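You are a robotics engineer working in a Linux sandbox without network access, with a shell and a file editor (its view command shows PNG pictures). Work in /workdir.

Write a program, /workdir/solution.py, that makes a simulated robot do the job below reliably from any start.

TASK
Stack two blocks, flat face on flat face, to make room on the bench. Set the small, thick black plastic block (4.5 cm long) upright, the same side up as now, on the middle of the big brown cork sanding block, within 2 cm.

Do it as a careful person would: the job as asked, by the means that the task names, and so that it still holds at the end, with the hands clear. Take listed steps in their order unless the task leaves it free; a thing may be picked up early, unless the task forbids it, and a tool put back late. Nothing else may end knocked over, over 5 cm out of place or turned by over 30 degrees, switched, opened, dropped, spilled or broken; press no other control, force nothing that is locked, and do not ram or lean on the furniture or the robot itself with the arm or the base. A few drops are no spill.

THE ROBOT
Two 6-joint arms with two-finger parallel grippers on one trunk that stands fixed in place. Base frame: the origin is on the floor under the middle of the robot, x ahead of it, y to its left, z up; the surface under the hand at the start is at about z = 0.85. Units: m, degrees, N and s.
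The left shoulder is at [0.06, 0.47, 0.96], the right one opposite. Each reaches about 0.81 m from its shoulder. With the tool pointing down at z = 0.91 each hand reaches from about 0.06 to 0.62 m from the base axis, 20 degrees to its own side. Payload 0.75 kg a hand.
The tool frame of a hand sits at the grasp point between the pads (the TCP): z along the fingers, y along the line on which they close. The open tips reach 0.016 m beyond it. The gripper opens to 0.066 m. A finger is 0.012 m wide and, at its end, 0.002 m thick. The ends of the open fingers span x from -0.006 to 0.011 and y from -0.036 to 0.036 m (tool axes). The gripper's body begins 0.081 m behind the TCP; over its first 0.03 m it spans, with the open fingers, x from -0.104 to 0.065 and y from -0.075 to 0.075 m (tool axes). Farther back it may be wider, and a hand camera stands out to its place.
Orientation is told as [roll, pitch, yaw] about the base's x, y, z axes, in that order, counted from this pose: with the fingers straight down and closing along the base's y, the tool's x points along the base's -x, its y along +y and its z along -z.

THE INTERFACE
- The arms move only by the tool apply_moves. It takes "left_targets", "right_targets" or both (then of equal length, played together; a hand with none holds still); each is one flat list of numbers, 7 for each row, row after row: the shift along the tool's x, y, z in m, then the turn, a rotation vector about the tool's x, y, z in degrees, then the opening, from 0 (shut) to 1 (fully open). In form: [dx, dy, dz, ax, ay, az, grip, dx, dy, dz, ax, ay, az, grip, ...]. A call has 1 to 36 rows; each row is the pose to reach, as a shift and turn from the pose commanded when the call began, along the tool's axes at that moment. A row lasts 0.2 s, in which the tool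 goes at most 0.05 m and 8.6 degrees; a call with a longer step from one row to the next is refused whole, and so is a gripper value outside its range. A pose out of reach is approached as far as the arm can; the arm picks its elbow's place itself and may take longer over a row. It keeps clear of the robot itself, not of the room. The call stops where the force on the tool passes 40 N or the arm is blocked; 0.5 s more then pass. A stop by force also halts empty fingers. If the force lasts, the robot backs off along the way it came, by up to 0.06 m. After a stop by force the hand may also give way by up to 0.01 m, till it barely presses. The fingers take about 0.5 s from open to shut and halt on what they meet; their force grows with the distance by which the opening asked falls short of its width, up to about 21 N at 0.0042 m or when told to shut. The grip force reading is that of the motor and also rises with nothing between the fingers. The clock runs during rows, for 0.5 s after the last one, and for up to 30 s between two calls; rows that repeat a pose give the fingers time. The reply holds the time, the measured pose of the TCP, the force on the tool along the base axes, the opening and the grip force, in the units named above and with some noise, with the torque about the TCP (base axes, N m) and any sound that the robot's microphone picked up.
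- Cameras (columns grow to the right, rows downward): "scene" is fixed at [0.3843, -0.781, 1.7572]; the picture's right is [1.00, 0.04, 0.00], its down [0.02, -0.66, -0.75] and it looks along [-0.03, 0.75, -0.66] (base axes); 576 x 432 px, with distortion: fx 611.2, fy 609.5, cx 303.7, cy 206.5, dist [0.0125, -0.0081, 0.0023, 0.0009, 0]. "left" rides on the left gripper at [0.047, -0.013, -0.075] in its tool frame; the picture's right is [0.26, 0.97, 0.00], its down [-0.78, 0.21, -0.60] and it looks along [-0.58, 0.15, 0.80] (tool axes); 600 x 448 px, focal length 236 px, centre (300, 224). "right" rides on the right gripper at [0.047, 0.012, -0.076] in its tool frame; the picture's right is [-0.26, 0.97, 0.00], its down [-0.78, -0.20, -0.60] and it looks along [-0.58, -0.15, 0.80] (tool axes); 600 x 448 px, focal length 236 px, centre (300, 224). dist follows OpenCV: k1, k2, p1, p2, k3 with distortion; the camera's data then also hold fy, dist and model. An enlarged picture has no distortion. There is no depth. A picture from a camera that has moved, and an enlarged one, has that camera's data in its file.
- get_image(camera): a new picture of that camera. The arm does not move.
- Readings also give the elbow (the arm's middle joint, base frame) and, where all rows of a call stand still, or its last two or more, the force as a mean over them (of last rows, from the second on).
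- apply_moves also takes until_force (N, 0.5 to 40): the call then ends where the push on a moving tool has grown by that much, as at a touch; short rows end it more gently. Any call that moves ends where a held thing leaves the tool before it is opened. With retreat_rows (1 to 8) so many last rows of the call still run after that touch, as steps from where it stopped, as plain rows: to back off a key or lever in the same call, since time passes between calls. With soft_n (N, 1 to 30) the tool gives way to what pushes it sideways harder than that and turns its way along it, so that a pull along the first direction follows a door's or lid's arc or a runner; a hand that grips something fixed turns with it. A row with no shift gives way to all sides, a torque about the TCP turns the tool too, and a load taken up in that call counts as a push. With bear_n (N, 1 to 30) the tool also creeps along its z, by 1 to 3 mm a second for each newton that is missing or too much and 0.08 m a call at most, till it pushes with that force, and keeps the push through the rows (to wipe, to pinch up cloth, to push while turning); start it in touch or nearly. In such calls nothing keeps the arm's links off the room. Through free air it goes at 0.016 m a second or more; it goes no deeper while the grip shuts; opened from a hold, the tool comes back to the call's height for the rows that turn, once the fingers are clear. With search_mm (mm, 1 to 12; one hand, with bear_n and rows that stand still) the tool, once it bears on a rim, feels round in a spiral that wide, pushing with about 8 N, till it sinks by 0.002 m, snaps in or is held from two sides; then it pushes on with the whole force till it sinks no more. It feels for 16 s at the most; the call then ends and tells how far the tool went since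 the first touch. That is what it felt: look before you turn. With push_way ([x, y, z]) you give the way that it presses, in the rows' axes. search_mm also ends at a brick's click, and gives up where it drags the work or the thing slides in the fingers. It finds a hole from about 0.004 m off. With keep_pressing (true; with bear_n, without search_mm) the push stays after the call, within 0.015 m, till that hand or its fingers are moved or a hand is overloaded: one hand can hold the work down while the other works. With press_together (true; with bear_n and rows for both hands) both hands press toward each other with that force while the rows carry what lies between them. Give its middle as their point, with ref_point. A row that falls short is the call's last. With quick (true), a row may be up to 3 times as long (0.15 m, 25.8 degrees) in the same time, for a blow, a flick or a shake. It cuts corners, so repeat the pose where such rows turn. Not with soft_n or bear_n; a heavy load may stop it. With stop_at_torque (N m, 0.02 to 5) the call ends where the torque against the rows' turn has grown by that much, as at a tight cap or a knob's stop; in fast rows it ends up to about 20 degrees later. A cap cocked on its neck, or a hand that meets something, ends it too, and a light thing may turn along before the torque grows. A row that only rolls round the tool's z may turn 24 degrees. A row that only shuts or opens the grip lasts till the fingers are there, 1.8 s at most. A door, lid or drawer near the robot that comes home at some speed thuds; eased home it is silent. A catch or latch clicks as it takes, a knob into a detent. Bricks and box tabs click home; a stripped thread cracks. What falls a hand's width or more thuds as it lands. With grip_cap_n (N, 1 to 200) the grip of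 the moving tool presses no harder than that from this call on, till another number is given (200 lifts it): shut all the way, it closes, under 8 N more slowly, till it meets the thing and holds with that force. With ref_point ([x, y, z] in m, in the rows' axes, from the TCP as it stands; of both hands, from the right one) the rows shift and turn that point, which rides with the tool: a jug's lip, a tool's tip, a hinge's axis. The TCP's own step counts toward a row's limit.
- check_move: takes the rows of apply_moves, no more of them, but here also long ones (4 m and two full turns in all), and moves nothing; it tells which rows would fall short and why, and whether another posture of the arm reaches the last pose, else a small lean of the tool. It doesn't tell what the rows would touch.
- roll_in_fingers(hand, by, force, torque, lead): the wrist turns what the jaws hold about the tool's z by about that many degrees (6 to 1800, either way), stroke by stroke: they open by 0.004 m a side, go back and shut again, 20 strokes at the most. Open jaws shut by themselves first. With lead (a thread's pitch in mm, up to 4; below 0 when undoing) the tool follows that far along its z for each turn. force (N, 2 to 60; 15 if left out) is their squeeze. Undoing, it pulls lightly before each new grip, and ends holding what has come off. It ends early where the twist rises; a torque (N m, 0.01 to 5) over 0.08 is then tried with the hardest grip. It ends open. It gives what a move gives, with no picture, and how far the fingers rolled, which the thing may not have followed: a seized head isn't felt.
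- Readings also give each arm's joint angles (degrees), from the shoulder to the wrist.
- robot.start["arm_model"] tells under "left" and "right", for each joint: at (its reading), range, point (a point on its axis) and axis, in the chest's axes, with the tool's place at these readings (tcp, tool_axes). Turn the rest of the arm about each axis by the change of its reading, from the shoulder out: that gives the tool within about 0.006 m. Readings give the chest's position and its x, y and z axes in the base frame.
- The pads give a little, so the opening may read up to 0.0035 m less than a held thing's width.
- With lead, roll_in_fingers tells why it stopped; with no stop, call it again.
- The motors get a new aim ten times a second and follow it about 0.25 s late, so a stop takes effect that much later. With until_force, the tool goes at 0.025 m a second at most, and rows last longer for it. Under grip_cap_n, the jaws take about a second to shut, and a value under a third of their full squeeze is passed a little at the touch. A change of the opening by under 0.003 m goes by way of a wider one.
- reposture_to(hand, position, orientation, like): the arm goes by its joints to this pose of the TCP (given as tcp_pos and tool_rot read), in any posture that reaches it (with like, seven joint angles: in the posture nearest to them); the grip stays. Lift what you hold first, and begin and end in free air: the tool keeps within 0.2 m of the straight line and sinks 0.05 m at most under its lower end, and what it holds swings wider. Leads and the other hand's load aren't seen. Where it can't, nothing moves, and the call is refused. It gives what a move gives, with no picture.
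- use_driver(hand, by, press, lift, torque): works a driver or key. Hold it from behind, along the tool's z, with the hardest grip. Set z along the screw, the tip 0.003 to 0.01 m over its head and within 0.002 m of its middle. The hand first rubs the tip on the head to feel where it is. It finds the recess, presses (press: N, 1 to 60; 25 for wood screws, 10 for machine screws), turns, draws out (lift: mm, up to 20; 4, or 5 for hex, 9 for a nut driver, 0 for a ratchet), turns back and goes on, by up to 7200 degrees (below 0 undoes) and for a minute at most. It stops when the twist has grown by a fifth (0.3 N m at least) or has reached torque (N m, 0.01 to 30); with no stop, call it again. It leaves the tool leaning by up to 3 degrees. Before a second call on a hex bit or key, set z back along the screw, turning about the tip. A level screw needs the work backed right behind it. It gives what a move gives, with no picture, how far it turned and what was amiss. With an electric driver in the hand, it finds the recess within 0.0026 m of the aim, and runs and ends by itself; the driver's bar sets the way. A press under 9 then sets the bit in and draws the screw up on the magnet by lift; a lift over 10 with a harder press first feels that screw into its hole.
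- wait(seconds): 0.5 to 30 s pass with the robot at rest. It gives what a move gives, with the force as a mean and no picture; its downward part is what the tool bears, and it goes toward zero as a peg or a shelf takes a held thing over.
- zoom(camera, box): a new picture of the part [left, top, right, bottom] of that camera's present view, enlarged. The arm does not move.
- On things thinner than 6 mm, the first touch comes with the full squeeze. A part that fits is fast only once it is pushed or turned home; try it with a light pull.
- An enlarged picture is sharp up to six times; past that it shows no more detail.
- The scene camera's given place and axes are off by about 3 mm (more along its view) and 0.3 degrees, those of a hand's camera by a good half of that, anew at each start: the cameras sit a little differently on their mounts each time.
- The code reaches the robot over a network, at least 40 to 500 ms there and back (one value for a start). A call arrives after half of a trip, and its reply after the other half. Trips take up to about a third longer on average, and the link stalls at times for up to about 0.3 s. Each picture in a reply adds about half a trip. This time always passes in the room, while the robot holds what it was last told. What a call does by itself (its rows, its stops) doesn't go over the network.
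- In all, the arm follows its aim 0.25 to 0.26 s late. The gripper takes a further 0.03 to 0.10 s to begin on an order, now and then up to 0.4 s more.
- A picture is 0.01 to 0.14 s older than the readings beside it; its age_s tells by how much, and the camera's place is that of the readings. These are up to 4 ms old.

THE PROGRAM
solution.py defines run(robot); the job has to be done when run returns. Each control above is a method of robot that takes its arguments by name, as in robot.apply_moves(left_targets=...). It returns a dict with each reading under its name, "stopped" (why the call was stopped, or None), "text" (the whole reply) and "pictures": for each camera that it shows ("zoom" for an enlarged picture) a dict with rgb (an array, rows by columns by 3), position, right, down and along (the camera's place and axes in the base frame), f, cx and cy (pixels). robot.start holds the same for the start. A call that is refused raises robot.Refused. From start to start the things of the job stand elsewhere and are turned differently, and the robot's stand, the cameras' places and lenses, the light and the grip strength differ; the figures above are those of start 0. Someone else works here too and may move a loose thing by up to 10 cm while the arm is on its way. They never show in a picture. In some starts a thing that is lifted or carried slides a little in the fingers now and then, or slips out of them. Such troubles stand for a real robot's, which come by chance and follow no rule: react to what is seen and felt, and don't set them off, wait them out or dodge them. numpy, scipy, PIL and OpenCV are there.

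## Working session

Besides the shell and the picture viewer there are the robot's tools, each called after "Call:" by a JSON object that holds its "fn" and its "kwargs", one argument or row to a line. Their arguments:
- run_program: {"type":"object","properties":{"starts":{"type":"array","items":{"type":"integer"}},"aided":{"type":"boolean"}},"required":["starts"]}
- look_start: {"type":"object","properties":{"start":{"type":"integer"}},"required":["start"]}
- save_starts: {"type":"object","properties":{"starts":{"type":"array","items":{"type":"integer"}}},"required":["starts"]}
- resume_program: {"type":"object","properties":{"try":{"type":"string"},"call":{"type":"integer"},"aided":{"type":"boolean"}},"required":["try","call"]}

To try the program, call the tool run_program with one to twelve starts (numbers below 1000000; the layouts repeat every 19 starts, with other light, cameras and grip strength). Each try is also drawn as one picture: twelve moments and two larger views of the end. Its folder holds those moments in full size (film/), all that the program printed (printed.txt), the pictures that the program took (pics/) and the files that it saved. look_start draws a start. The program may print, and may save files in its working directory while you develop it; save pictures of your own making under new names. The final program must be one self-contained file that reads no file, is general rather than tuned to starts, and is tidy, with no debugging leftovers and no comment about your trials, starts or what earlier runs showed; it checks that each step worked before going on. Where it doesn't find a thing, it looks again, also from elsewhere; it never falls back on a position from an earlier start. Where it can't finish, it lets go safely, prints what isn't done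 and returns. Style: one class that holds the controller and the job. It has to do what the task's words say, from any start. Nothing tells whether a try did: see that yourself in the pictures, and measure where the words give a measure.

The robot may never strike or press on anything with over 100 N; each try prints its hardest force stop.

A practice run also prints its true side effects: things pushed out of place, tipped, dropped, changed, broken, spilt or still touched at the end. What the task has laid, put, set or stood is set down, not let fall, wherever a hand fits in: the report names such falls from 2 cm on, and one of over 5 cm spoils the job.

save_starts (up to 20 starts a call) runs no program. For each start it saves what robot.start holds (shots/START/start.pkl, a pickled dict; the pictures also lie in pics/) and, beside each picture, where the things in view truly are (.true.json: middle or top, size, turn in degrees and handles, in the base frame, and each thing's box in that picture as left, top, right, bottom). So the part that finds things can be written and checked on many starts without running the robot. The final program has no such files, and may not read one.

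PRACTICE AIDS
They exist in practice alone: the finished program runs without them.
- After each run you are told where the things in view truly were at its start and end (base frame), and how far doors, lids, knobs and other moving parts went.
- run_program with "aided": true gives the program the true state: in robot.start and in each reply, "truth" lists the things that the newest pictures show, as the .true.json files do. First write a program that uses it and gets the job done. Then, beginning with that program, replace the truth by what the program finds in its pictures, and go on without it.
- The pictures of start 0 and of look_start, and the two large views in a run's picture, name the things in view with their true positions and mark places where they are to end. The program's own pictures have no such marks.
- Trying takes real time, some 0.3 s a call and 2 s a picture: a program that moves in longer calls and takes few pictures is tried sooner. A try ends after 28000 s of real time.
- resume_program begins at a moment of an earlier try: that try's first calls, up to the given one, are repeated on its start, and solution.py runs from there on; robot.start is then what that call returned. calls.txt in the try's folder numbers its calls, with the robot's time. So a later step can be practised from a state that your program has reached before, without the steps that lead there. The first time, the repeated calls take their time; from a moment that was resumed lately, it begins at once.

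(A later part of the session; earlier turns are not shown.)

Call:
{"fn": "run_program", "kwargs": {
  "starts": [9510,9511,9512,9513,9514,9515,9516,9517,9518,9504]
}}

```text
start 9510: the program ran to its end; ended at 123 s after 98 calls; force stops 0; side effects: none; picture: runs/014_start9510/film.png
truly, at the start (base frame, m): droop block middle [0.459, -0.125, 0.858], turned -90.0 degrees; sanding block middle [0.52, 0.068, 0.865], turned -49.0 degrees; pliers handle middle [0.389, 0.342, 0.858], turned to 0.0 degrees (shut 0.0, open 32.0); pliers middle [0.396, 0.373, 0.857], turned -153.0 degrees; hex driver middle [0.589, 0.317, 0.859], turned 1.0 degrees; body clip middle [0.431, 0.454, 0.914], turned -65.0 degrees; right body post middle [0.435, 0.455, 0.909], turned to -0.0 degrees (shut -90.0, open 90.0); nylon spacer middle [0.623, 0.264, 0.852], turned -86.0 degrees; pack C connector middle [0.656, -0.061, 0.879], turned to -0.0 degrees (shut 0.0, open 40.0); battery pack middle [0.656, -0.047, 0.869], turned -90.0 degrees; charging lead plug middle [0.665, -0.173, 0.853], turned 0.0 degrees; right front axle middle [0.372, 0.503, 0.896], turned to -0.0 degrees (shut 0.0, open 360.0); front wheel middle [0.378, 0.503, 0.896], turned -86.0 degrees
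truly, at the end (base frame, m): droop block middle [0.519, 0.065, 0.888], turned -99.0 degrees; sanding block middle [0.52, 0.065, 0.865], turned -49.0 degrees; pliers middle [0.396, 0.373, 0.857], turned -153.0 degrees; pliers handle middle [0.389, 0.342, 0.858], turned to 0.0 degrees (shut 0.0, open 32.0); hex driver middle [0.589, 0.317, 0.859], turned 1.0 degrees; steering wheel middle [0.666, -0.494, 1.002], turned to 0.0 degrees (shut 0.0, open 35.0)
truly, parts that move: pliers handle turns from 0 (shut) to 32 (open) degrees: 0 at the start, 0 to 0 on the way, 0 at the end; right body post turns from -90 (shut) to 90 (open) degrees: -0 at the start, -0 to -0 on the way, -0 at the end; pack C connector turns from 0 (shut) to 40 (open) degrees: -0 at the start, -0 to -0 on the way, -0 at the end; right front axle turns from 0 (shut) to 360 (open) degrees: -0 at the start, -0 to -0 on the way, -0 at the end; steering wheel turns from 0 (shut) to 35 (open) degrees: 0 at the start, 0 to 0 on the way, 0 at the end; pack D connector turns from 0 (shut) to 40 (open) degrees: -0 at the start, -0 to -0 on the way, -0 at the end; charger start key slides from 0 (shut) to 2 (open) mm: -0 at the start, -0 to -0 on the way, -0 at the end
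Done: the block lies 1 mm from the cork's middle.

start 9511: the program ran to its end; ended at 150 s after 110 calls; force stops 0; side effects: none; picture: runs/014_start9511/film.png
truly, at the start (base frame, m): droop block middle [0.544, -0.116, 0.858], turned -90.0 degrees; sanding block middle [0.425, 0.109, 0.865], turned 88.0 degrees; charging lead plug middle [0.615, -0.173, 0.853], turned 0.0 degrees; pack C connector middle [0.606, -0.061, 0.879], turned to -0.0 degrees (shut 0.0, open 40.0); battery pack middle [0.606, -0.047, 0.869], turned -90.0 degrees; pliers handle middle [0.339, 0.342, 0.858], turned to 0.0 degrees (shut 0.0, open 32.0); red charging lead middle [0.673, -0.265, 0.853]; black charging lead middle [0.676, -0.258, 0.854]; pliers middle [0.346, 0.373, 0.857], turned -153.0 degrees; steering wheel middle [0.616, -0.494, 1.002], turned to 0.0 degrees (shut 0.0, open 35.0); pack D connector middle [0.706, -0.061, 0.879], turned to -0.0 degrees (shut 0.0, open 40.0); hex driver middle [0.539, 0.317, 0.859], turned 1.0 degrees; battery pack middle [0.706, -0.047, 0.869], turned -90.0 degrees; radio transmitter middle [0.66, -0.468, 0.966], turned -90.0 degrees; charger start key middle [0.794, -0.206, 0.9], slid to -0.0 (shut 0.0, open 0.002); charger mode switch middle [0.794, -0.151, 0.904], slid to 0.0 (shut 0.0, open 0.014)
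truly, at the end (base frame, m): droop block middle [0.425, 0.11, 0.888], turned -110.0 degrees; sanding block middle [0.425, 0.109, 0.865], turned 88.0 degrees; pliers middle [0.346, 0.373, 0.857], turned -153.0 degrees; pliers handle middle [0.339, 0.342, 0.858], turned to 0.0 degrees (shut 0.0, open 32.0); hex driver middle [0.539, 0.317, 0.859], turned 1.0 degrees; steering wheel middle [0.616, -0.494, 1.002], turned to 0.0 degrees (shut 0.0, open 35.0); transmitter power switch middle [0.657, -0.433, 1.042], slid to 0.0 (shut 0.0, open 0.008); steering trim knob middle [0.657, -0.482, 1.043], turned to -0.0 degrees (shut -90.0, open 90.0); throttle trigger middle [0.66, -0.441, 0.951], turned to -0.0 degrees (shut 0.0, open 24.0); radio transmitter middle [0.66, -0.468, 0.966], turned -90.0 degrees
truly, parts that move: pack C connector turns from 0 (shut) to 40 (open) degrees: -0 at the start, -0 to -0 on the way, -0 at the end; pliers handle turns from 0 (shut) to 32 (open) degrees: 0 at the start, 0 to 0 on the way, 0 at the end; steering wheel turns from 0 (shut) to 35 (open) degrees: 0 at the start, 0 to 0 on the way, 0 at the end; pack D connector turns from 0 (shut) to 40 (open) degrees: -0 at the start, -0 to -0 on the way, -0 at the end; charger start key slides from 0 (shut) to 2 (open) mm: -0 at the start, -0 to -0 on the way, -0 at the end; charger mode switch slides from 0 (shut) to 14 (open) mm: 0 at the start, 0 to 0 on the way, 0 at the end; pack A connector turns from 0 (shut) to 40 (open) degrees: -0 at the start, -0 to -0 on the way, -0 at the end; pack B connector turns from 0 (shut) to 40 (open) degrees: -0 at the start, -0 to -0 on the way, -0 at the end
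Setback: the block has been moved.
Done: the block lies 1 mm from the cork's middle.

start 9512: the program ran to its end; ended at 118 s after 88 calls; force stops 0; side effects: none; picture: runs/014_start9512/film.png
truly, at the start (base frame, m): droop block middle [0.541, -0.018, 0.858], turned -90.0 degrees; sanding block middle [0.455, 0.167, 0.865], turned -36.0 degrees; hex driver middle [0.539, 0.367, 0.859], turned 1.0 degrees; pliers handle middle [0.339, 0.392, 0.858], turned to 0.0 degrees (shut 0.0, open 32.0); pliers middle [0.346, 0.423, 0.857], turned -153.0 degrees; nylon spacer middle [0.573, 0.314, 0.852], turned -86.0 degrees; body clip middle [0.381, 0.504, 0.914], turned -65.0 degrees; right body post middle [0.386, 0.505, 0.909], turned to -0.0 degrees (shut -90.0, open 90.0); left body post middle [0.476, 0.509, 0.909], turned to -0.0 degrees (shut -90.0, open 90.0); front wheel middle [0.328, 0.553, 0.896], turned -86.0 degrees; hook and loop roll middle [0.668, 0.354, 0.856], turned -86.0 degrees; pack C connector middle [0.606, -0.011, 0.879], turned to -0.0 degrees (shut 0.0, open 40.0); battery pack middle [0.606, 0.003, 0.869], turned -90.0 degrees; charging lead plug middle [0.615, -0.123, 0.853], turned 0.0 degrees; front wheel middle [0.531, 0.565, 0.896], turned 94.0 degrees; red charging lead middle [0.673, -0.215, 0.853]
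truly, at the end (base frame, m): droop block middle [0.452, 0.169, 0.888], turned -109.0 degrees; sanding block middle [0.456, 0.171, 0.865], turned -36.0 degrees; pliers middle [0.346, 0.423, 0.857], turned -153.0 degrees; pliers handle middle [0.339, 0.392, 0.858], turned to 0.0 degrees (shut 0.0, open 32.0); right body post middle [0.386, 0.505, 0.909], turned to -0.0 degrees (shut -90.0, open 90.0); front wheel middle [0.328, 0.553, 0.896], turned -86.0 degrees; left body post middle [0.476, 0.509, 0.909], turned to -0.0 degrees (shut -90.0, open 90.0); right front battery strap middle [0.349, 0.64, 0.895], turned -90.0 degrees; hex driver middle [0.539, 0.367, 0.859], turned 1.0 degrees; right battery plug middle [0.344, 0.66, 0.907], turned 3.0 degrees; pack A connector middle [0.343, 0.684, 0.907], turned to -0.0 degrees (shut 0.0, open 40.0); battery pack middle [0.338, 0.698, 0.9], turned -87.0 degrees; steering wheel middle [0.615, -0.444, 1.002], turned to 0.0 degrees (shut 0.0, open 35.0); front wheel middle [0.531, 0.565, 0.896], turned 94.0 degrees; car stand middle [0.422, 0.668, 0.863], turned -90.0 degrees; model car middle [0.434, 0.669, 0.936], turned -90.0 degrees
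truly, parts that move: pliers handle turns from 0 (shut) to 32 (open) degrees: 0 at the start, 0 to 0 on the way, 0 at the end; right body post turns from -90 (shut) to 90 (open) degrees: -0 at the start, -0 to -0 on the way, -0 at the end; left body post turns from -90 (shut) to 90 (open) degrees: -0 at the start, -0 to -0 on the way, -0 at the end; pack C connector turns from 0 (shut) to 40 (open) degrees: -0 at the start, -0 to -0 on the way, -0 at the end; pack D connector turns from 0 (shut) to 40 (open) degrees: -0 at the start, -0 to -0 on the way, -0 at the end; pack A connector turns from 0 (shut) to 40 (open) degrees: -0 at the start, -0 to -0 on the way, -0 at the end; charger mode switch slides from 0 (shut) to 14 (open) mm: 0 at the start, 0 to 0 on the way, 0 at the end; charger start key slides from 0 (shut) to 2 (open) mm: -0 at the start, -0 to -0 on the way, -0 at the end
Done: the block lies 4 mm from the cork's middle.

start 9513: the program ran to its end; ended at 77 s after 55 calls; force stops 0; side effects: none; picture: runs/014_start9513/film.png
truly, at the start (base frame, m): droop block middle [0.496, -0.108, 0.858], turned -90.0 degrees; sanding block middle [0.392, 0.094, 0.865], turned -93.0 degrees; pliers handle middle [0.289, 0.342, 0.858], turned to 0.0 degrees (shut 0.0, open 32.0); hex driver middle [0.489, 0.317, 0.859], turned 1.0 degrees; pliers middle [0.296, 0.373, 0.857], turned -153.0 degrees; nylon spacer middle [0.523, 0.264, 0.852], turned -86.0 degrees; truer switch middle [0.594, -0.696, 0.89], slid to 0.0 (shut 0.0, open 0.012); truing lever middle [0.626, -0.747, 1.005], turned to -0.0 degrees (shut 0.0, open 28.0); body clip middle [0.331, 0.454, 0.914], turned -65.0 degrees; yellow-ringed spare front wheel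 middle [0.56, -0.6, 0.867], turned -90.0 degrees; right body post middle [0.335, 0.455, 0.909], turned to -0.0 degrees (shut -90.0, open 90.0); truer arbor middle [0.633, -0.77, 0.92], turned to -0.0 degrees (shut 0.0, open 360.0); steering wheel middle [0.566, -0.494, 1.002], turned to 0.0 degrees (shut 0.0, open 35.0); pack C connector middle [0.556, -0.061, 0.879], turned to -0.0 degrees (shut 0.0, open 40.0); front wheel middle [0.278, 0.503, 0.896], turned -86.0 degrees; battery pack middle [0.556, -0.047, 0.869], turned -90.0 degrees
truly, at the end (base frame, m): droop block middle [0.389, 0.092, 0.888], turned -31.0 degrees; sanding block middle [0.392, 0.094, 0.865], turned -93.0 degrees; body clip middle [0.331, 0.454, 0.914], turned -65.0 degrees; right body post middle [0.335, 0.455, 0.909], turned to -0.0 degrees (shut -90.0, open 90.0); front wheel middle [0.278, 0.503, 0.896], turned -86.0 degrees; pliers middle [0.296, 0.373, 0.857], turned -153.0 degrees; pliers handle middle [0.289, 0.342, 0.858], turned to 0.0 degrees (shut 0.0, open 32.0); right front battery strap middle [0.299, 0.59, 0.895], turned -90.0 degrees; pack A connector middle [0.293, 0.634, 0.907], turned to -0.0 degrees (shut 0.0, open 40.0); hex driver middle [0.489, 0.317, 0.859], turned 1.0 degrees; battery pack middle [0.288, 0.648, 0.9], turned -86.0 degrees; front wheel middle [0.481, 0.516, 0.896], turned 94.0 degrees; model car middle [0.384, 0.619, 0.936], turned -90.0 degrees; car stand middle [0.372, 0.618, 0.863], turned -90.0 degrees; right rear battery strap middle [0.293, 0.683, 0.896], turned -90.0 degrees; left front battery strap middle [0.462, 0.605, 0.895], turned -90.0 degrees
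truly, parts that move: pliers handle turns from 0 (shut) to 32 (open) degrees: 0 at the start, 0 to 0 on the way, 0 at the end; truer switch slides from 0 (shut) to 12 (open) mm: 0 at the start, 0 to 0 on the way, 0 at the end; truing lever turns from 0 (shut) to 28 (open) degrees: -0 at the start, -0 to -0 on the way, -0 at the end; right body post turns from -90 (shut) to 90 (open) degrees: -0 at the start, -0 to -0 on the way, -0 at the end; truer arbor turns from 0 (shut) to 360 (open) degrees: -0 at the start, -0 to -0 on the way, -0 at the end; steering wheel turns from 0 (shut) to 35 (open) degrees: 0 at the start, 0 to 0 on the way, 0 at the end; pack C connector turns from 0 (shut) to 40 (open) degrees: -0 at the start, -0 to -0 on the way, -0 at the end; transmitter power switch slides from 0 (shut) to 8 (open) mm: 0 at the start, 0 to 0 on the way, 0 at the end
Done: the block lies 3 mm from the cork's middle.

start 9514: the program ran to its end; ended at 156 s after 109 calls; force stops 0; side effects: none; picture: runs/014_start9514/film.png
truly, at the start (base frame, m): droop block middle [0.555, -0.086, 0.858], turned -90.0 degrees; sanding block middle [0.462, 0.156, 0.865], turned -120.0 degrees; pliers handle middle [0.389, 0.392, 0.858], turned to 0.0 degrees (shut 0.0, open 32.0); pliers middle [0.396, 0.423, 0.857], turned -153.0 degrees; hex driver middle [0.589, 0.367, 0.859], turned 1.0 degrees; left body post middle [0.526, 0.509, 0.909], turned to -0.0 degrees (shut -90.0, open 90.0); front wheel middle [0.378, 0.553, 0.896], turned -86.0 degrees; truer switch middle [0.694, -0.646, 0.89], slid to 0.0 (shut 0.0, open 0.012); yellow-ringed spare front wheel middle [0.66, -0.55, 0.867], turned -90.0 degrees; truing lever middle [0.725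, -0.697, 1.005], turned to -0.0 degrees (shut 0.0, open 28.0); truer arbor middle [0.733, -0.72, 0.92], turned to -0.0 degrees (shut 0.0, open 360.0); steering wheel middle [0.665, -0.444, 1.002], turned to 0.0 degrees (shut 0.0, open 35.0); pack C connector middle [0.656, -0.011, 0.879], turned to -0.0 degrees (shut 0.0, open 40.0); battery pack middle [0.656, 0.003, 0.869], turned -90.0 degrees; red battery lead middle [0.394, 0.629, 0.908]; black battery lead middle [0.4, 0.629, 0.909]
truly, at the end (base frame, m): droop block middle [0.462, 0.156, 0.888], turned -111.0 degrees; sanding block middle [0.462, 0.154, 0.865], turned -120.0 degrees; pliers middle [0.396, 0.423, 0.857], turned -153.0 degrees; pliers handle middle [0.389, 0.392, 0.858], turned to 0.0 degrees (shut 0.0, open 32.0); front wheel middle [0.378, 0.553, 0.896], turned -86.0 degrees; right front battery strap middle [0.399, 0.64, 0.895], turned -90.0 degrees; hex driver middle [0.589, 0.367, 0.859], turned 1.0 degrees; battery pack middle [0.388, 0.698, 0.9], turned -87.0 degrees; right rear battery strap middle [0.393, 0.733, 0.896], turned -90.0 degrees; front wheel middle [0.581, 0.565, 0.896], turned 94.0 degrees; car stand middle [0.472, 0.668, 0.863], turned -90.0 degrees; model car middle [0.484, 0.669, 0.936], turned -90.0 degrees; steering wheel middle [0.665, -0.444, 1.002], turned to 0.0 degrees (shut 0.0, open 35.0)
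truly, parts that move: pliers handle turns from 0 (shut) to 32 (open) degrees: 0 at the start, 0 to 0 on the way, 0 at the end; left body post turns from -90 (shut) to 90 (open) degrees: -0 at the start, -0 to -0 on the way, -0 at the end; truer switch slides from 0 (shut) to 12 (open) mm: 0 at the start, 0 to 0 on the way, 0 at the end; truing lever turns from 0 (shut) to 28 (open) degrees: -0 at the start, -0 to -0 on the way, -0 at the end; truer arbor turns from 0 (shut) to 360 (open) degrees: -0 at the start, -0 to -0 on the way, -0 at the end; steering wheel turns from 0 (shut) to 35 (open) degrees: 0 at the start, 0 to 0 on the way, 0 at the end; pack C connector turns from 0 (shut) to 40 (open) degrees: -0 at the start, -0 to -0 on the way, -0 at the end; left steering knuckle turns from -14 (shut) to 14 (open) degrees: 0 at the start, 0 to 0 on the way, 0 at the end
Setback: the block is no longer where it was.
Done: the block lies 2 mm from the cork's middle.

start 9515: the program ran to its end; ended at 71 s after 58 calls; force stops 0; side effects: none; picture: runs/014_start9515/film.png
truly, at the start (base frame, m): droop block middle [0.382, 0.021, 0.858], turned -90.0 degrees; sanding block middle [0.501, 0.15, 0.865], turned 83.0 degrees; pliers handle middle [0.339, 0.342, 0.858], turned to 0.0 degrees (shut 0.0, open 32.0); pliers middle [0.346, 0.373, 0.857], turned -153.0 degrees; hex driver middle [0.539, 0.317, 0.859], turned 1.0 degrees; body clip middle [0.381, 0.454, 0.914], turned -65.0 degrees; right body post middle [0.385, 0.455, 0.909], turned to -0.0 degrees (shut -90.0, open 90.0); nylon spacer middle [0.573, 0.264, 0.852], turned -86.0 degrees; front wheel middle [0.328, 0.503, 0.896], turned -86.0 degrees; front wheel middle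 [0.531, 0.516, 0.896], turned 94.0 degrees; hook and loop roll middle [0.668, 0.304, 0.856], turned -86.0 degrees; pack C connector middle [0.606, -0.061, 0.879], turned to -0.0 degrees (shut 0.0, open 40.0); battery pack middle [0.606, -0.047, 0.869], turned -90.0 degrees; car stand middle [0.422, 0.618, 0.863], turned -90.0 degrees; battery pack middle [0.338, 0.648, 0.9], turned -86.0 degrees; charging lead plug middle [0.615, -0.173, 0.853], turned 0.0 degrees
truly, at the end (base frame, m): droop block middle [0.501, 0.148, 0.888], turned -90.0 degrees; sanding block middle [0.501, 0.15, 0.865], turned 83.0 degrees; body clip middle [0.381, 0.454, 0.914], turned -65.0 degrees; right body post middle [0.385, 0.455, 0.909], turned to -0.0 degrees (shut -90.0, open 90.0); front wheel middle [0.328, 0.503, 0.896], turned -86.0 degrees; pliers middle [0.346, 0.373, 0.857], turned -153.0 degrees; pliers handle middle [0.339, 0.342, 0.858], turned to 0.0 degrees (shut 0.0, open 32.0); hex driver middle [0.539, 0.317, 0.859], turned 1.0 degrees; model car middle [0.434, 0.619, 0.936], turned -90.0 degrees; steering wheel middle [0.616, -0.494, 1.002], turned to 0.0 degrees (shut 0.0, open 35.0); transmitter power switch middle [0.657, -0.433, 1.042], slid to 0.0 (shut 0.0, open 0.008); steering trim knob middle [0.657, -0.482, 1.043], turned to -0.0 degrees (shut -90.0, open 90.0); throttle trigger middle [0.66, -0.441, 0.951], turned to -0.0 degrees (shut 0.0, open 24.0); radio transmitter middle [0.66, -0.468, 0.966], turned -90.0 degrees
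truly, parts that move: pliers handle turns from 0 (shut) to 32 (open) degrees: 0 at the start, 0 to 0 on the way, 0 at the end; right body post turns from -90 (shut) to 90 (open) degrees: -0 at the start, -0 to -0 on the way, -0 at the end; pack C connector turns from 0 (shut) to 40 (open) degrees: -0 at the start, -0 to -0 on the way, -0 at the end; pack D connector turns from 0 (shut) to 40 (open) degrees: -0 at the start, -0 to -0 on the way, -0 at the end; steering wheel turns from 0 (shut) to 35 (open) degrees: 0 at the start, 0 to 0 on the way, 0 at the end; transmitter power switch slides from 0 (shut) to 8 (open) mm: 0 at the start, 0 to 0 on the way, 0 at the end; steering trim knob turns from -90 (shut) to 90 (open) degrees: -0 at the start, -0 to -0 on the way, -0 at the end; throttle trigger turns from 0 (shut) to 24 (open) degrees: -0 at the start, -0 to -0 on the way, -0 at the end
Done: the block lies 2 mm from the cork's middle.

start 9516: the program ran to its end; ended at 85 s after 60 calls; force stops 0; side effects: none; picture: runs/014_start9516/film.png
truly, at the start (base frame, m): droop block middle [0.469, 0.071, 0.858], turned -90.0 degrees; sanding block middle [0.519, 0.164, 0.865], turned -58.0 degrees; body clip middle [0.381, 0.454, 0.914], turned -65.0 degrees; right body post middle [0.386, 0.455, 0.909], turned to -0.0 degrees (shut -90.0, open 90.0); body clip middle [0.474, 0.463, 0.914], turned -144.0 degrees; left body post middle [0.476, 0.459, 0.909], turned to -0.0 degrees (shut -90.0, open 90.0); pliers handle middle [0.339, 0.342, 0.858], turned to 0.0 degrees (shut 0.0, open 32.0); pliers middle [0.346, 0.373, 0.857], turned -153.0 degrees; right steering knuckle middle [0.334, 0.503, 0.896], turned to 0.0 degrees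 (shut -14.0, open 14.0); front wheel middle [0.328, 0.503, 0.896], turned -86.0 degrees; right front axle middle [0.322, 0.503, 0.896], turned to -0.0 degrees (shut 0.0, open 360.0); hex driver middle [0.539, 0.317, 0.859], turned 1.0 degrees; pack C connector middle [0.606, -0.061, 0.879], turned to -0.0 degrees (shut 0.0, open 40.0); battery pack middle [0.606, -0.047, 0.869], turned -90.0 degrees; front wheel middle [0.531, 0.515, 0.896], turned 94.0 degrees; black battery lead middle [0.35, 0.579, 0.909]
truly, at the end (base frame, m): droop block middle [0.52, 0.168, 0.888], turned -91.0 degrees; sanding block middle [0.519, 0.164, 0.865], turned -58.0 degrees; body clip middle [0.381, 0.454, 0.914], turned -65.0 degrees; right body post middle [0.386, 0.455, 0.909], turned to -0.0 degrees (shut -90.0, open 90.0); right front axle middle [0.322, 0.503, 0.896], turned to -0.0 degrees (shut 0.0, open 360.0); front wheel middle [0.328, 0.503, 0.896], turned -86.0 degrees; pliers middle [0.346, 0.373, 0.857], turned -153.0 degrees; right steering knuckle middle [0.334, 0.503, 0.896], turned to 0.0 degrees (shut -14.0, open 14.0); pliers handle middle [0.339, 0.342, 0.858], turned to 0.0 degrees (shut 0.0, open 32.0); body clip middle [0.474, 0.463, 0.914], turned -144.0 degrees; left body post middle [0.476, 0.459, 0.909], turned to -0.0 degrees (shut -90.0, open 90.0); hex driver middle [0.539, 0.317, 0.859], turned 1.0 degrees; model car middle [0.434, 0.619, 0.936], turned -90.0 degrees; steering wheel middle [0.615, -0.494, 1.002], turned to 0.0 degrees (shut 0.0, open 35.0); transmitter power switch middle [0.657, -0.433, 1.042], slid to 0.0 (shut 0.0, open 0.008); steering trim knob middle [0.657, -0.482, 1.043], turned to -0.0 degrees (shut -90.0, open 90.0)
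truly, parts that move: right body post turns from -90 (shut) to 90 (open) degrees: -0 at the start, -0 to -0 on the way, -0 at the end; left body post turns from -90 (shut) to 90 (open) degrees: -0 at the start, -0 to -0 on the way, -0 at the end; pliers handle turns from 0 (shut) to 32 (open) degrees: 0 at the start, 0 to 0 on the way, 0 at the end; right steering knuckle turns from -14 (shut) to 14 (open) degrees: 0 at the start, 0 to 0 on the way, 0 at the end; right front axle turns from 0 (shut) to 360 (open) degrees: -0 at the start, -0 to -0 on the way, -0 at the end; pack C connector turns from 0 (shut) to 40 (open) degrees: -0 at the start, -0 to -0 on the way, -0 at the end; pack A connector turns from 0 (shut) to 40 (open) degrees: -0 at the start, -0 to -0 on the way, -0 at the end; pack D connector turns from 0 (shut) to 40 (open) degrees: -0 at the start, -0 to -0 on the way, -0 at the end
Done: the block lies 5 mm from the cork's middle.

start 9517: the program ran to its end; ended at 65 s after 53 calls; force stops 0; side effects: none; picture: runs/014_start9517/film.png
truly, at the start (base frame, m): droop block middle [0.334, 0.042, 0.858], turned -90.0 degrees; sanding block middle [0.477, 0.177, 0.865], turned -156.0 degrees; pliers handle middle [0.339, 0.392, 0.858], turned to 0.0 degrees (shut 0.0, open 32.0); pliers middle [0.346, 0.423, 0.857], turned -153.0 degrees; hex driver middle [0.539, 0.367, 0.859], turned 1.0 degrees; body clip middle [0.381, 0.504, 0.914], turned -65.0 degrees; right body post middle [0.386, 0.505, 0.909], turned to -0.0 degrees (shut -90.0, open 90.0); nylon spacer middle [0.573, 0.314, 0.852], turned -86.0 degrees; front wheel middle [0.328, 0.553, 0.896], turned -86.0 degrees; right steering knuckle middle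 [0.334, 0.553, 0.896], turned to 0.0 degrees (shut -14.0, open 14.0); pack C connector middle [0.606, -0.011, 0.879], turned to -0.0 degrees (shut 0.0, open 40.0); battery pack middle [0.606, 0.003, 0.869], turned -90.0 degrees; front wheel middle [0.531, 0.565, 0.896], turned 94.0 degrees; charging lead plug middle [0.615, -0.123, 0.853], turned 0.0 degrees; hook and loop roll middle [0.668, 0.354, 0.856], turned -86.0 degrees; black battery lead middle [0.35, 0.629, 0.909]
truly, at the end (base frame, m): droop block middle [0.48, 0.174, 0.888], turned -90.0 degrees; sanding block middle [0.477, 0.177, 0.865], turned -156.0 degrees; body clip middle [0.381, 0.504, 0.914], turned -65.0 degrees; pliers middle [0.346, 0.423, 0.857], turned -153.0 degrees; pliers handle middle [0.339, 0.392, 0.858], turned to 0.0 degrees (shut 0.0, open 32.0); right body post middle [0.386, 0.505, 0.909], turned to -0.0 degrees (shut -90.0, open 90.0); front wheel middle [0.328, 0.553, 0.896], turned -86.0 degrees; right steering knuckle middle [0.334, 0.553, 0.896], turned to 0.0 degrees (shut -14.0, open 14.0); right front battery strap middle [0.349, 0.64, 0.895], turned -90.0 degrees; hex driver middle [0.539, 0.367, 0.859], turned 1.0 degrees; battery pack middle [0.338, 0.698, 0.9], turned -87.0 degrees; steering wheel middle [0.615, -0.444, 1.002], turned to 0.0 degrees (shut 0.0, open 35.0); car stand middle [0.422, 0.668, 0.863], turned -90.0 degrees; model car middle [0.434, 0.669, 0.936], turned -90.0 degrees; nylon spacer middle [0.573, 0.314, 0.852], turned -86.0 degrees; steering trim knob middle [0.657, -0.432, 1.043], turned to -0.0 degrees (shut -90.0, open 90.0)
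truly, parts that move: pliers handle turns from 0 (shut) to 32 (open) degrees: 0 at the start, 0 to 0 on the way, 0 at the end; right body post turns from -90 (shut) to 90 (open) degrees: -0 at the start, -0 to -0 on the way, -0 at the end; right steering knuckle turns from -14 (shut) to 14 (open) degrees: 0 at the start, 0 to 0 on the way, 0 at the end; pack C connector turns from 0 (shut) to 40 (open) degrees: -0 at the start, -0 to -0 on the way, -0 at the end; pack A connector turns from 0 (shut) to 40 (open) degrees: -0 at the start, -0 to -0 on the way, -0 at the end; steering wheel turns from 0 (shut) to 35 (open) degrees: 0 at the start, 0 to 0 on the way, 0 at the end; pack D connector turns from 0 (shut) to 40 (open) degrees: -0 at the start, -0 to -0 on the way, -0 at the end; steering trim knob turns from -90 (shut) to 90 (open) degrees: -0 at the start, -0 to -0 on the way, -0 at the end
Done: the block lies 3 mm from the cork's middle.

start 9518: the program ran to its end; ended at 94 s after 69 calls; force stops 0; side effects: none; picture: runs/014_start9518/film.png
truly, at the start (base frame, m): droop block middle [0.498, 0.043, 0.858], turned -90.0 degrees; sanding block middle [0.35, 0.133, 0.865], turned 52.0 degrees; pliers handle middle [0.339, 0.342, 0.858], turned to 0.0 degrees (shut 0.0, open 32.0); pliers middle [0.346, 0.373, 0.857], turned -153.0 degrees; body clip middle [0.381, 0.454, 0.914], turned -65.0 degrees; hex driver middle [0.539, 0.317, 0.859], turned 1.0 degrees; right body post middle [0.385, 0.455, 0.909], turned to -0.0 degrees (shut -90.0, open 90.0); pack C connector middle [0.606, -0.061, 0.879], turned to -0.0 degrees (shut 0.0, open 40.0); battery pack middle [0.606, -0.047, 0.869], turned -90.0 degrees; nylon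 spacer middle [0.573, 0.264, 0.852], turned -86.0 degrees; front wheel middle [0.328, 0.503, 0.896], turned -86.0 degrees; charging lead plug middle [0.615, -0.173, 0.853], turned 0.0 degrees; left steering knuckle middle [0.525, 0.515, 0.896], turned to 0.0 degrees (shut -14.0, open 14.0); black battery lead middle [0.35, 0.579, 0.909]; front wheel middle [0.531, 0.516, 0.896], turned 94.0 degrees; red battery lead middle [0.344, 0.579, 0.908]
truly, at the end (base frame, m): droop block middle [0.351, 0.135, 0.888], turned -90.0 degrees; sanding block middle [0.351, 0.133, 0.865], turned 52.0 degrees; model car middle [0.434, 0.619, 0.936], turned -90.0 degrees; pliers middle [0.346, 0.373, 0.857], turned -153.0 degrees; pliers handle middle [0.339, 0.342, 0.858], turned to 0.0 degrees (shut 0.0, open 32.0); hex driver middle [0.539, 0.317, 0.859], turned 1.0 degrees; steering wheel middle [0.616, -0.494, 1.002], turned to 0.0 degrees (shut 0.0, open 35.0); transmitter power switch middle [0.657, -0.433, 1.042], slid to 0.0 (shut 0.0, open 0.008); work mat middle [0.588, 0.655, 0.851], turned -90.0 degrees; steering trim knob middle [0.657, -0.482, 1.043], turned to -0.0 degrees (shut -90.0, open 90.0); throttle trigger middle [0.66, -0.441, 0.951], turned to -0.0 degrees (shut 0.0, open 24.0); radio transmitter middle [0.66, -0.468, 0.966], turned -90.0 degrees
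truly, parts that move: pliers handle turns from 0 (shut) to 32 (open) degrees: 0 at the start, 0 to 0 on the way, 0 at the end; right body post turns from -90 (shut) to 90 (open) degrees: -0 at the start, -0 to -0 on the way, -0 at the end; pack C connector turns from 0 (shut) to 40 (open) degrees: -0 at the start, -0 to -0 on the way, -0 at the end; left steering knuckle turns from -14 (shut) to 14 (open) degrees: 0 at the start, 0 to 0 on the way, 0 at the end; pack D connector turns from 0 (shut) to 40 (open) degrees: -0 at the start, -0 to -0 on the way, -0 at the end; steering wheel turns from 0 (shut) to 35 (open) degrees: 0 at the start, 0 to 0 on the way, 0 at the end; transmitter power switch slides from 0 (shut) to 8 (open) mm: 0 at the start, 0 to 0 on the way, 0 at the end; charger mode switch slides from 0 (shut) to 14 (open) mm: 0 at the start, 0 to 0 on the way, 0 at the end
Done: the block lies 2 mm from the cork's middle.

start 9504: the program ran to its end; ended at 162 s after 112 calls; force stops 0; side effects: none; picture: runs/014_start9504/film.png
truly, at the start (base frame, m): droop block middle [0.417, -0.086, 0.858], turned -90.0 degrees; sanding block middle [0.584, 0.174, 0.865], turned -155.0 degrees; pliers handle middle [0.389, 0.342, 0.858], turned to 0.0 degrees (shut 0.0, open 32.0); pliers middle [0.396, 0.373, 0.857], turned -153.0 degrees; hex driver middle [0.589, 0.317, 0.859], turned 1.0 degrees; pack C connector middle [0.656, -0.061, 0.879], turned to -0.0 degrees (shut 0.0, open 40.0); right body post middle [0.436, 0.455, 0.909], turned to -0.0 degrees (shut -90.0, open 90.0); battery pack middle [0.656, -0.047, 0.869], turned -90.0 degrees; charging lead plug middle [0.665, -0.173, 0.853], turned 0.0 degrees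; front wheel middle [0.378, 0.503, 0.896], turned -86.0 degrees; nylon spacer middle [0.623, 0.264, 0.852], turned -86.0 degrees; left body post middle [0.526, 0.459, 0.909], turned to -0.0 degrees (shut -90.0, open 90.0); red charging lead middle [0.723, -0.265, 0.853]; black charging lead middle [0.726, -0.259, 0.854]
truly, at the end (base frame, m): droop block middle [0.585, 0.175, 0.888], turned -88.0 degrees; sanding block middle [0.584, 0.174, 0.865], turned -155.0 degrees; front wheel middle [0.378, 0.503, 0.896], turned -86.0 degrees; pliers middle [0.396, 0.373, 0.857], turned -153.0 degrees; right body post middle [0.436, 0.455, 0.909], turned to -0.0 degrees (shut -90.0, open 90.0); pliers handle middle [0.389, 0.342, 0.858], turned to 0.0 degrees (shut 0.0, open 32.0); right front battery strap middle [0.399, 0.59, 0.895], turned -90.0 degrees; left body post middle [0.526, 0.459, 0.909], turned to -0.0 degrees (shut -90.0, open 90.0); pack A connector middle [0.393, 0.634, 0.907], turned to -0.0 degrees (shut 0.0, open 40.0); battery pack middle [0.388, 0.648, 0.9], turned -87.0 degrees; hex driver middle [0.589, 0.317, 0.859], turned 1.0 degrees; right rear battery strap middle [0.393, 0.683, 0.896], turned -90.0 degrees; model car middle [0.484, 0.619, 0.936], turned -90.0 degrees; car stand middle [0.472, 0.618, 0.863], turned -90.0 degrees; front wheel middle [0.581, 0.515, 0.896], turned 94.0 degrees; pinion gear middle [0.423, 0.718, 0.91], turned to -0.0 degrees (shut 0.0, open 360.0)
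truly, parts that move: pliers handle turns from 0 (shut) to 32 (open) degrees: 0 at the start, 0 to 0 on the way, 0 at the end; pack C connector turns from 0 (shut) to 40 (open) degrees: -0 at the start, -0 to -0 on the way, -0 at the end; right body post turns from -90 (shut) to 90 (open) degrees: -0 at the start, -0 to -0 on the way, -0 at the end; left body post turns from -90 (shut) to 90 (open) degrees: -0 at the start, -0 to -0 on the way, -0 at the end; pack A connector turns from 0 (shut) to 40 (open) degrees: -0 at the start, -0 to -0 on the way, -0 at the end; pack D connector turns from 0 (shut) to 40 (open) degrees: -0 at the start, -0 to -0 on the way, -0 at the end; pinion gear turns from 0 (shut) to 360 (open) degrees: -0 at the start, -0 to -0 on the way, -0 at the end; right steering knuckle turns from -14 (shut) to 14 (open) degrees: 0 at the start, 0 to 0 on the way, 0 at the end
Setback: the block is no longer where it was.
Done: the block lies 1 mm from the cork's middle.
```

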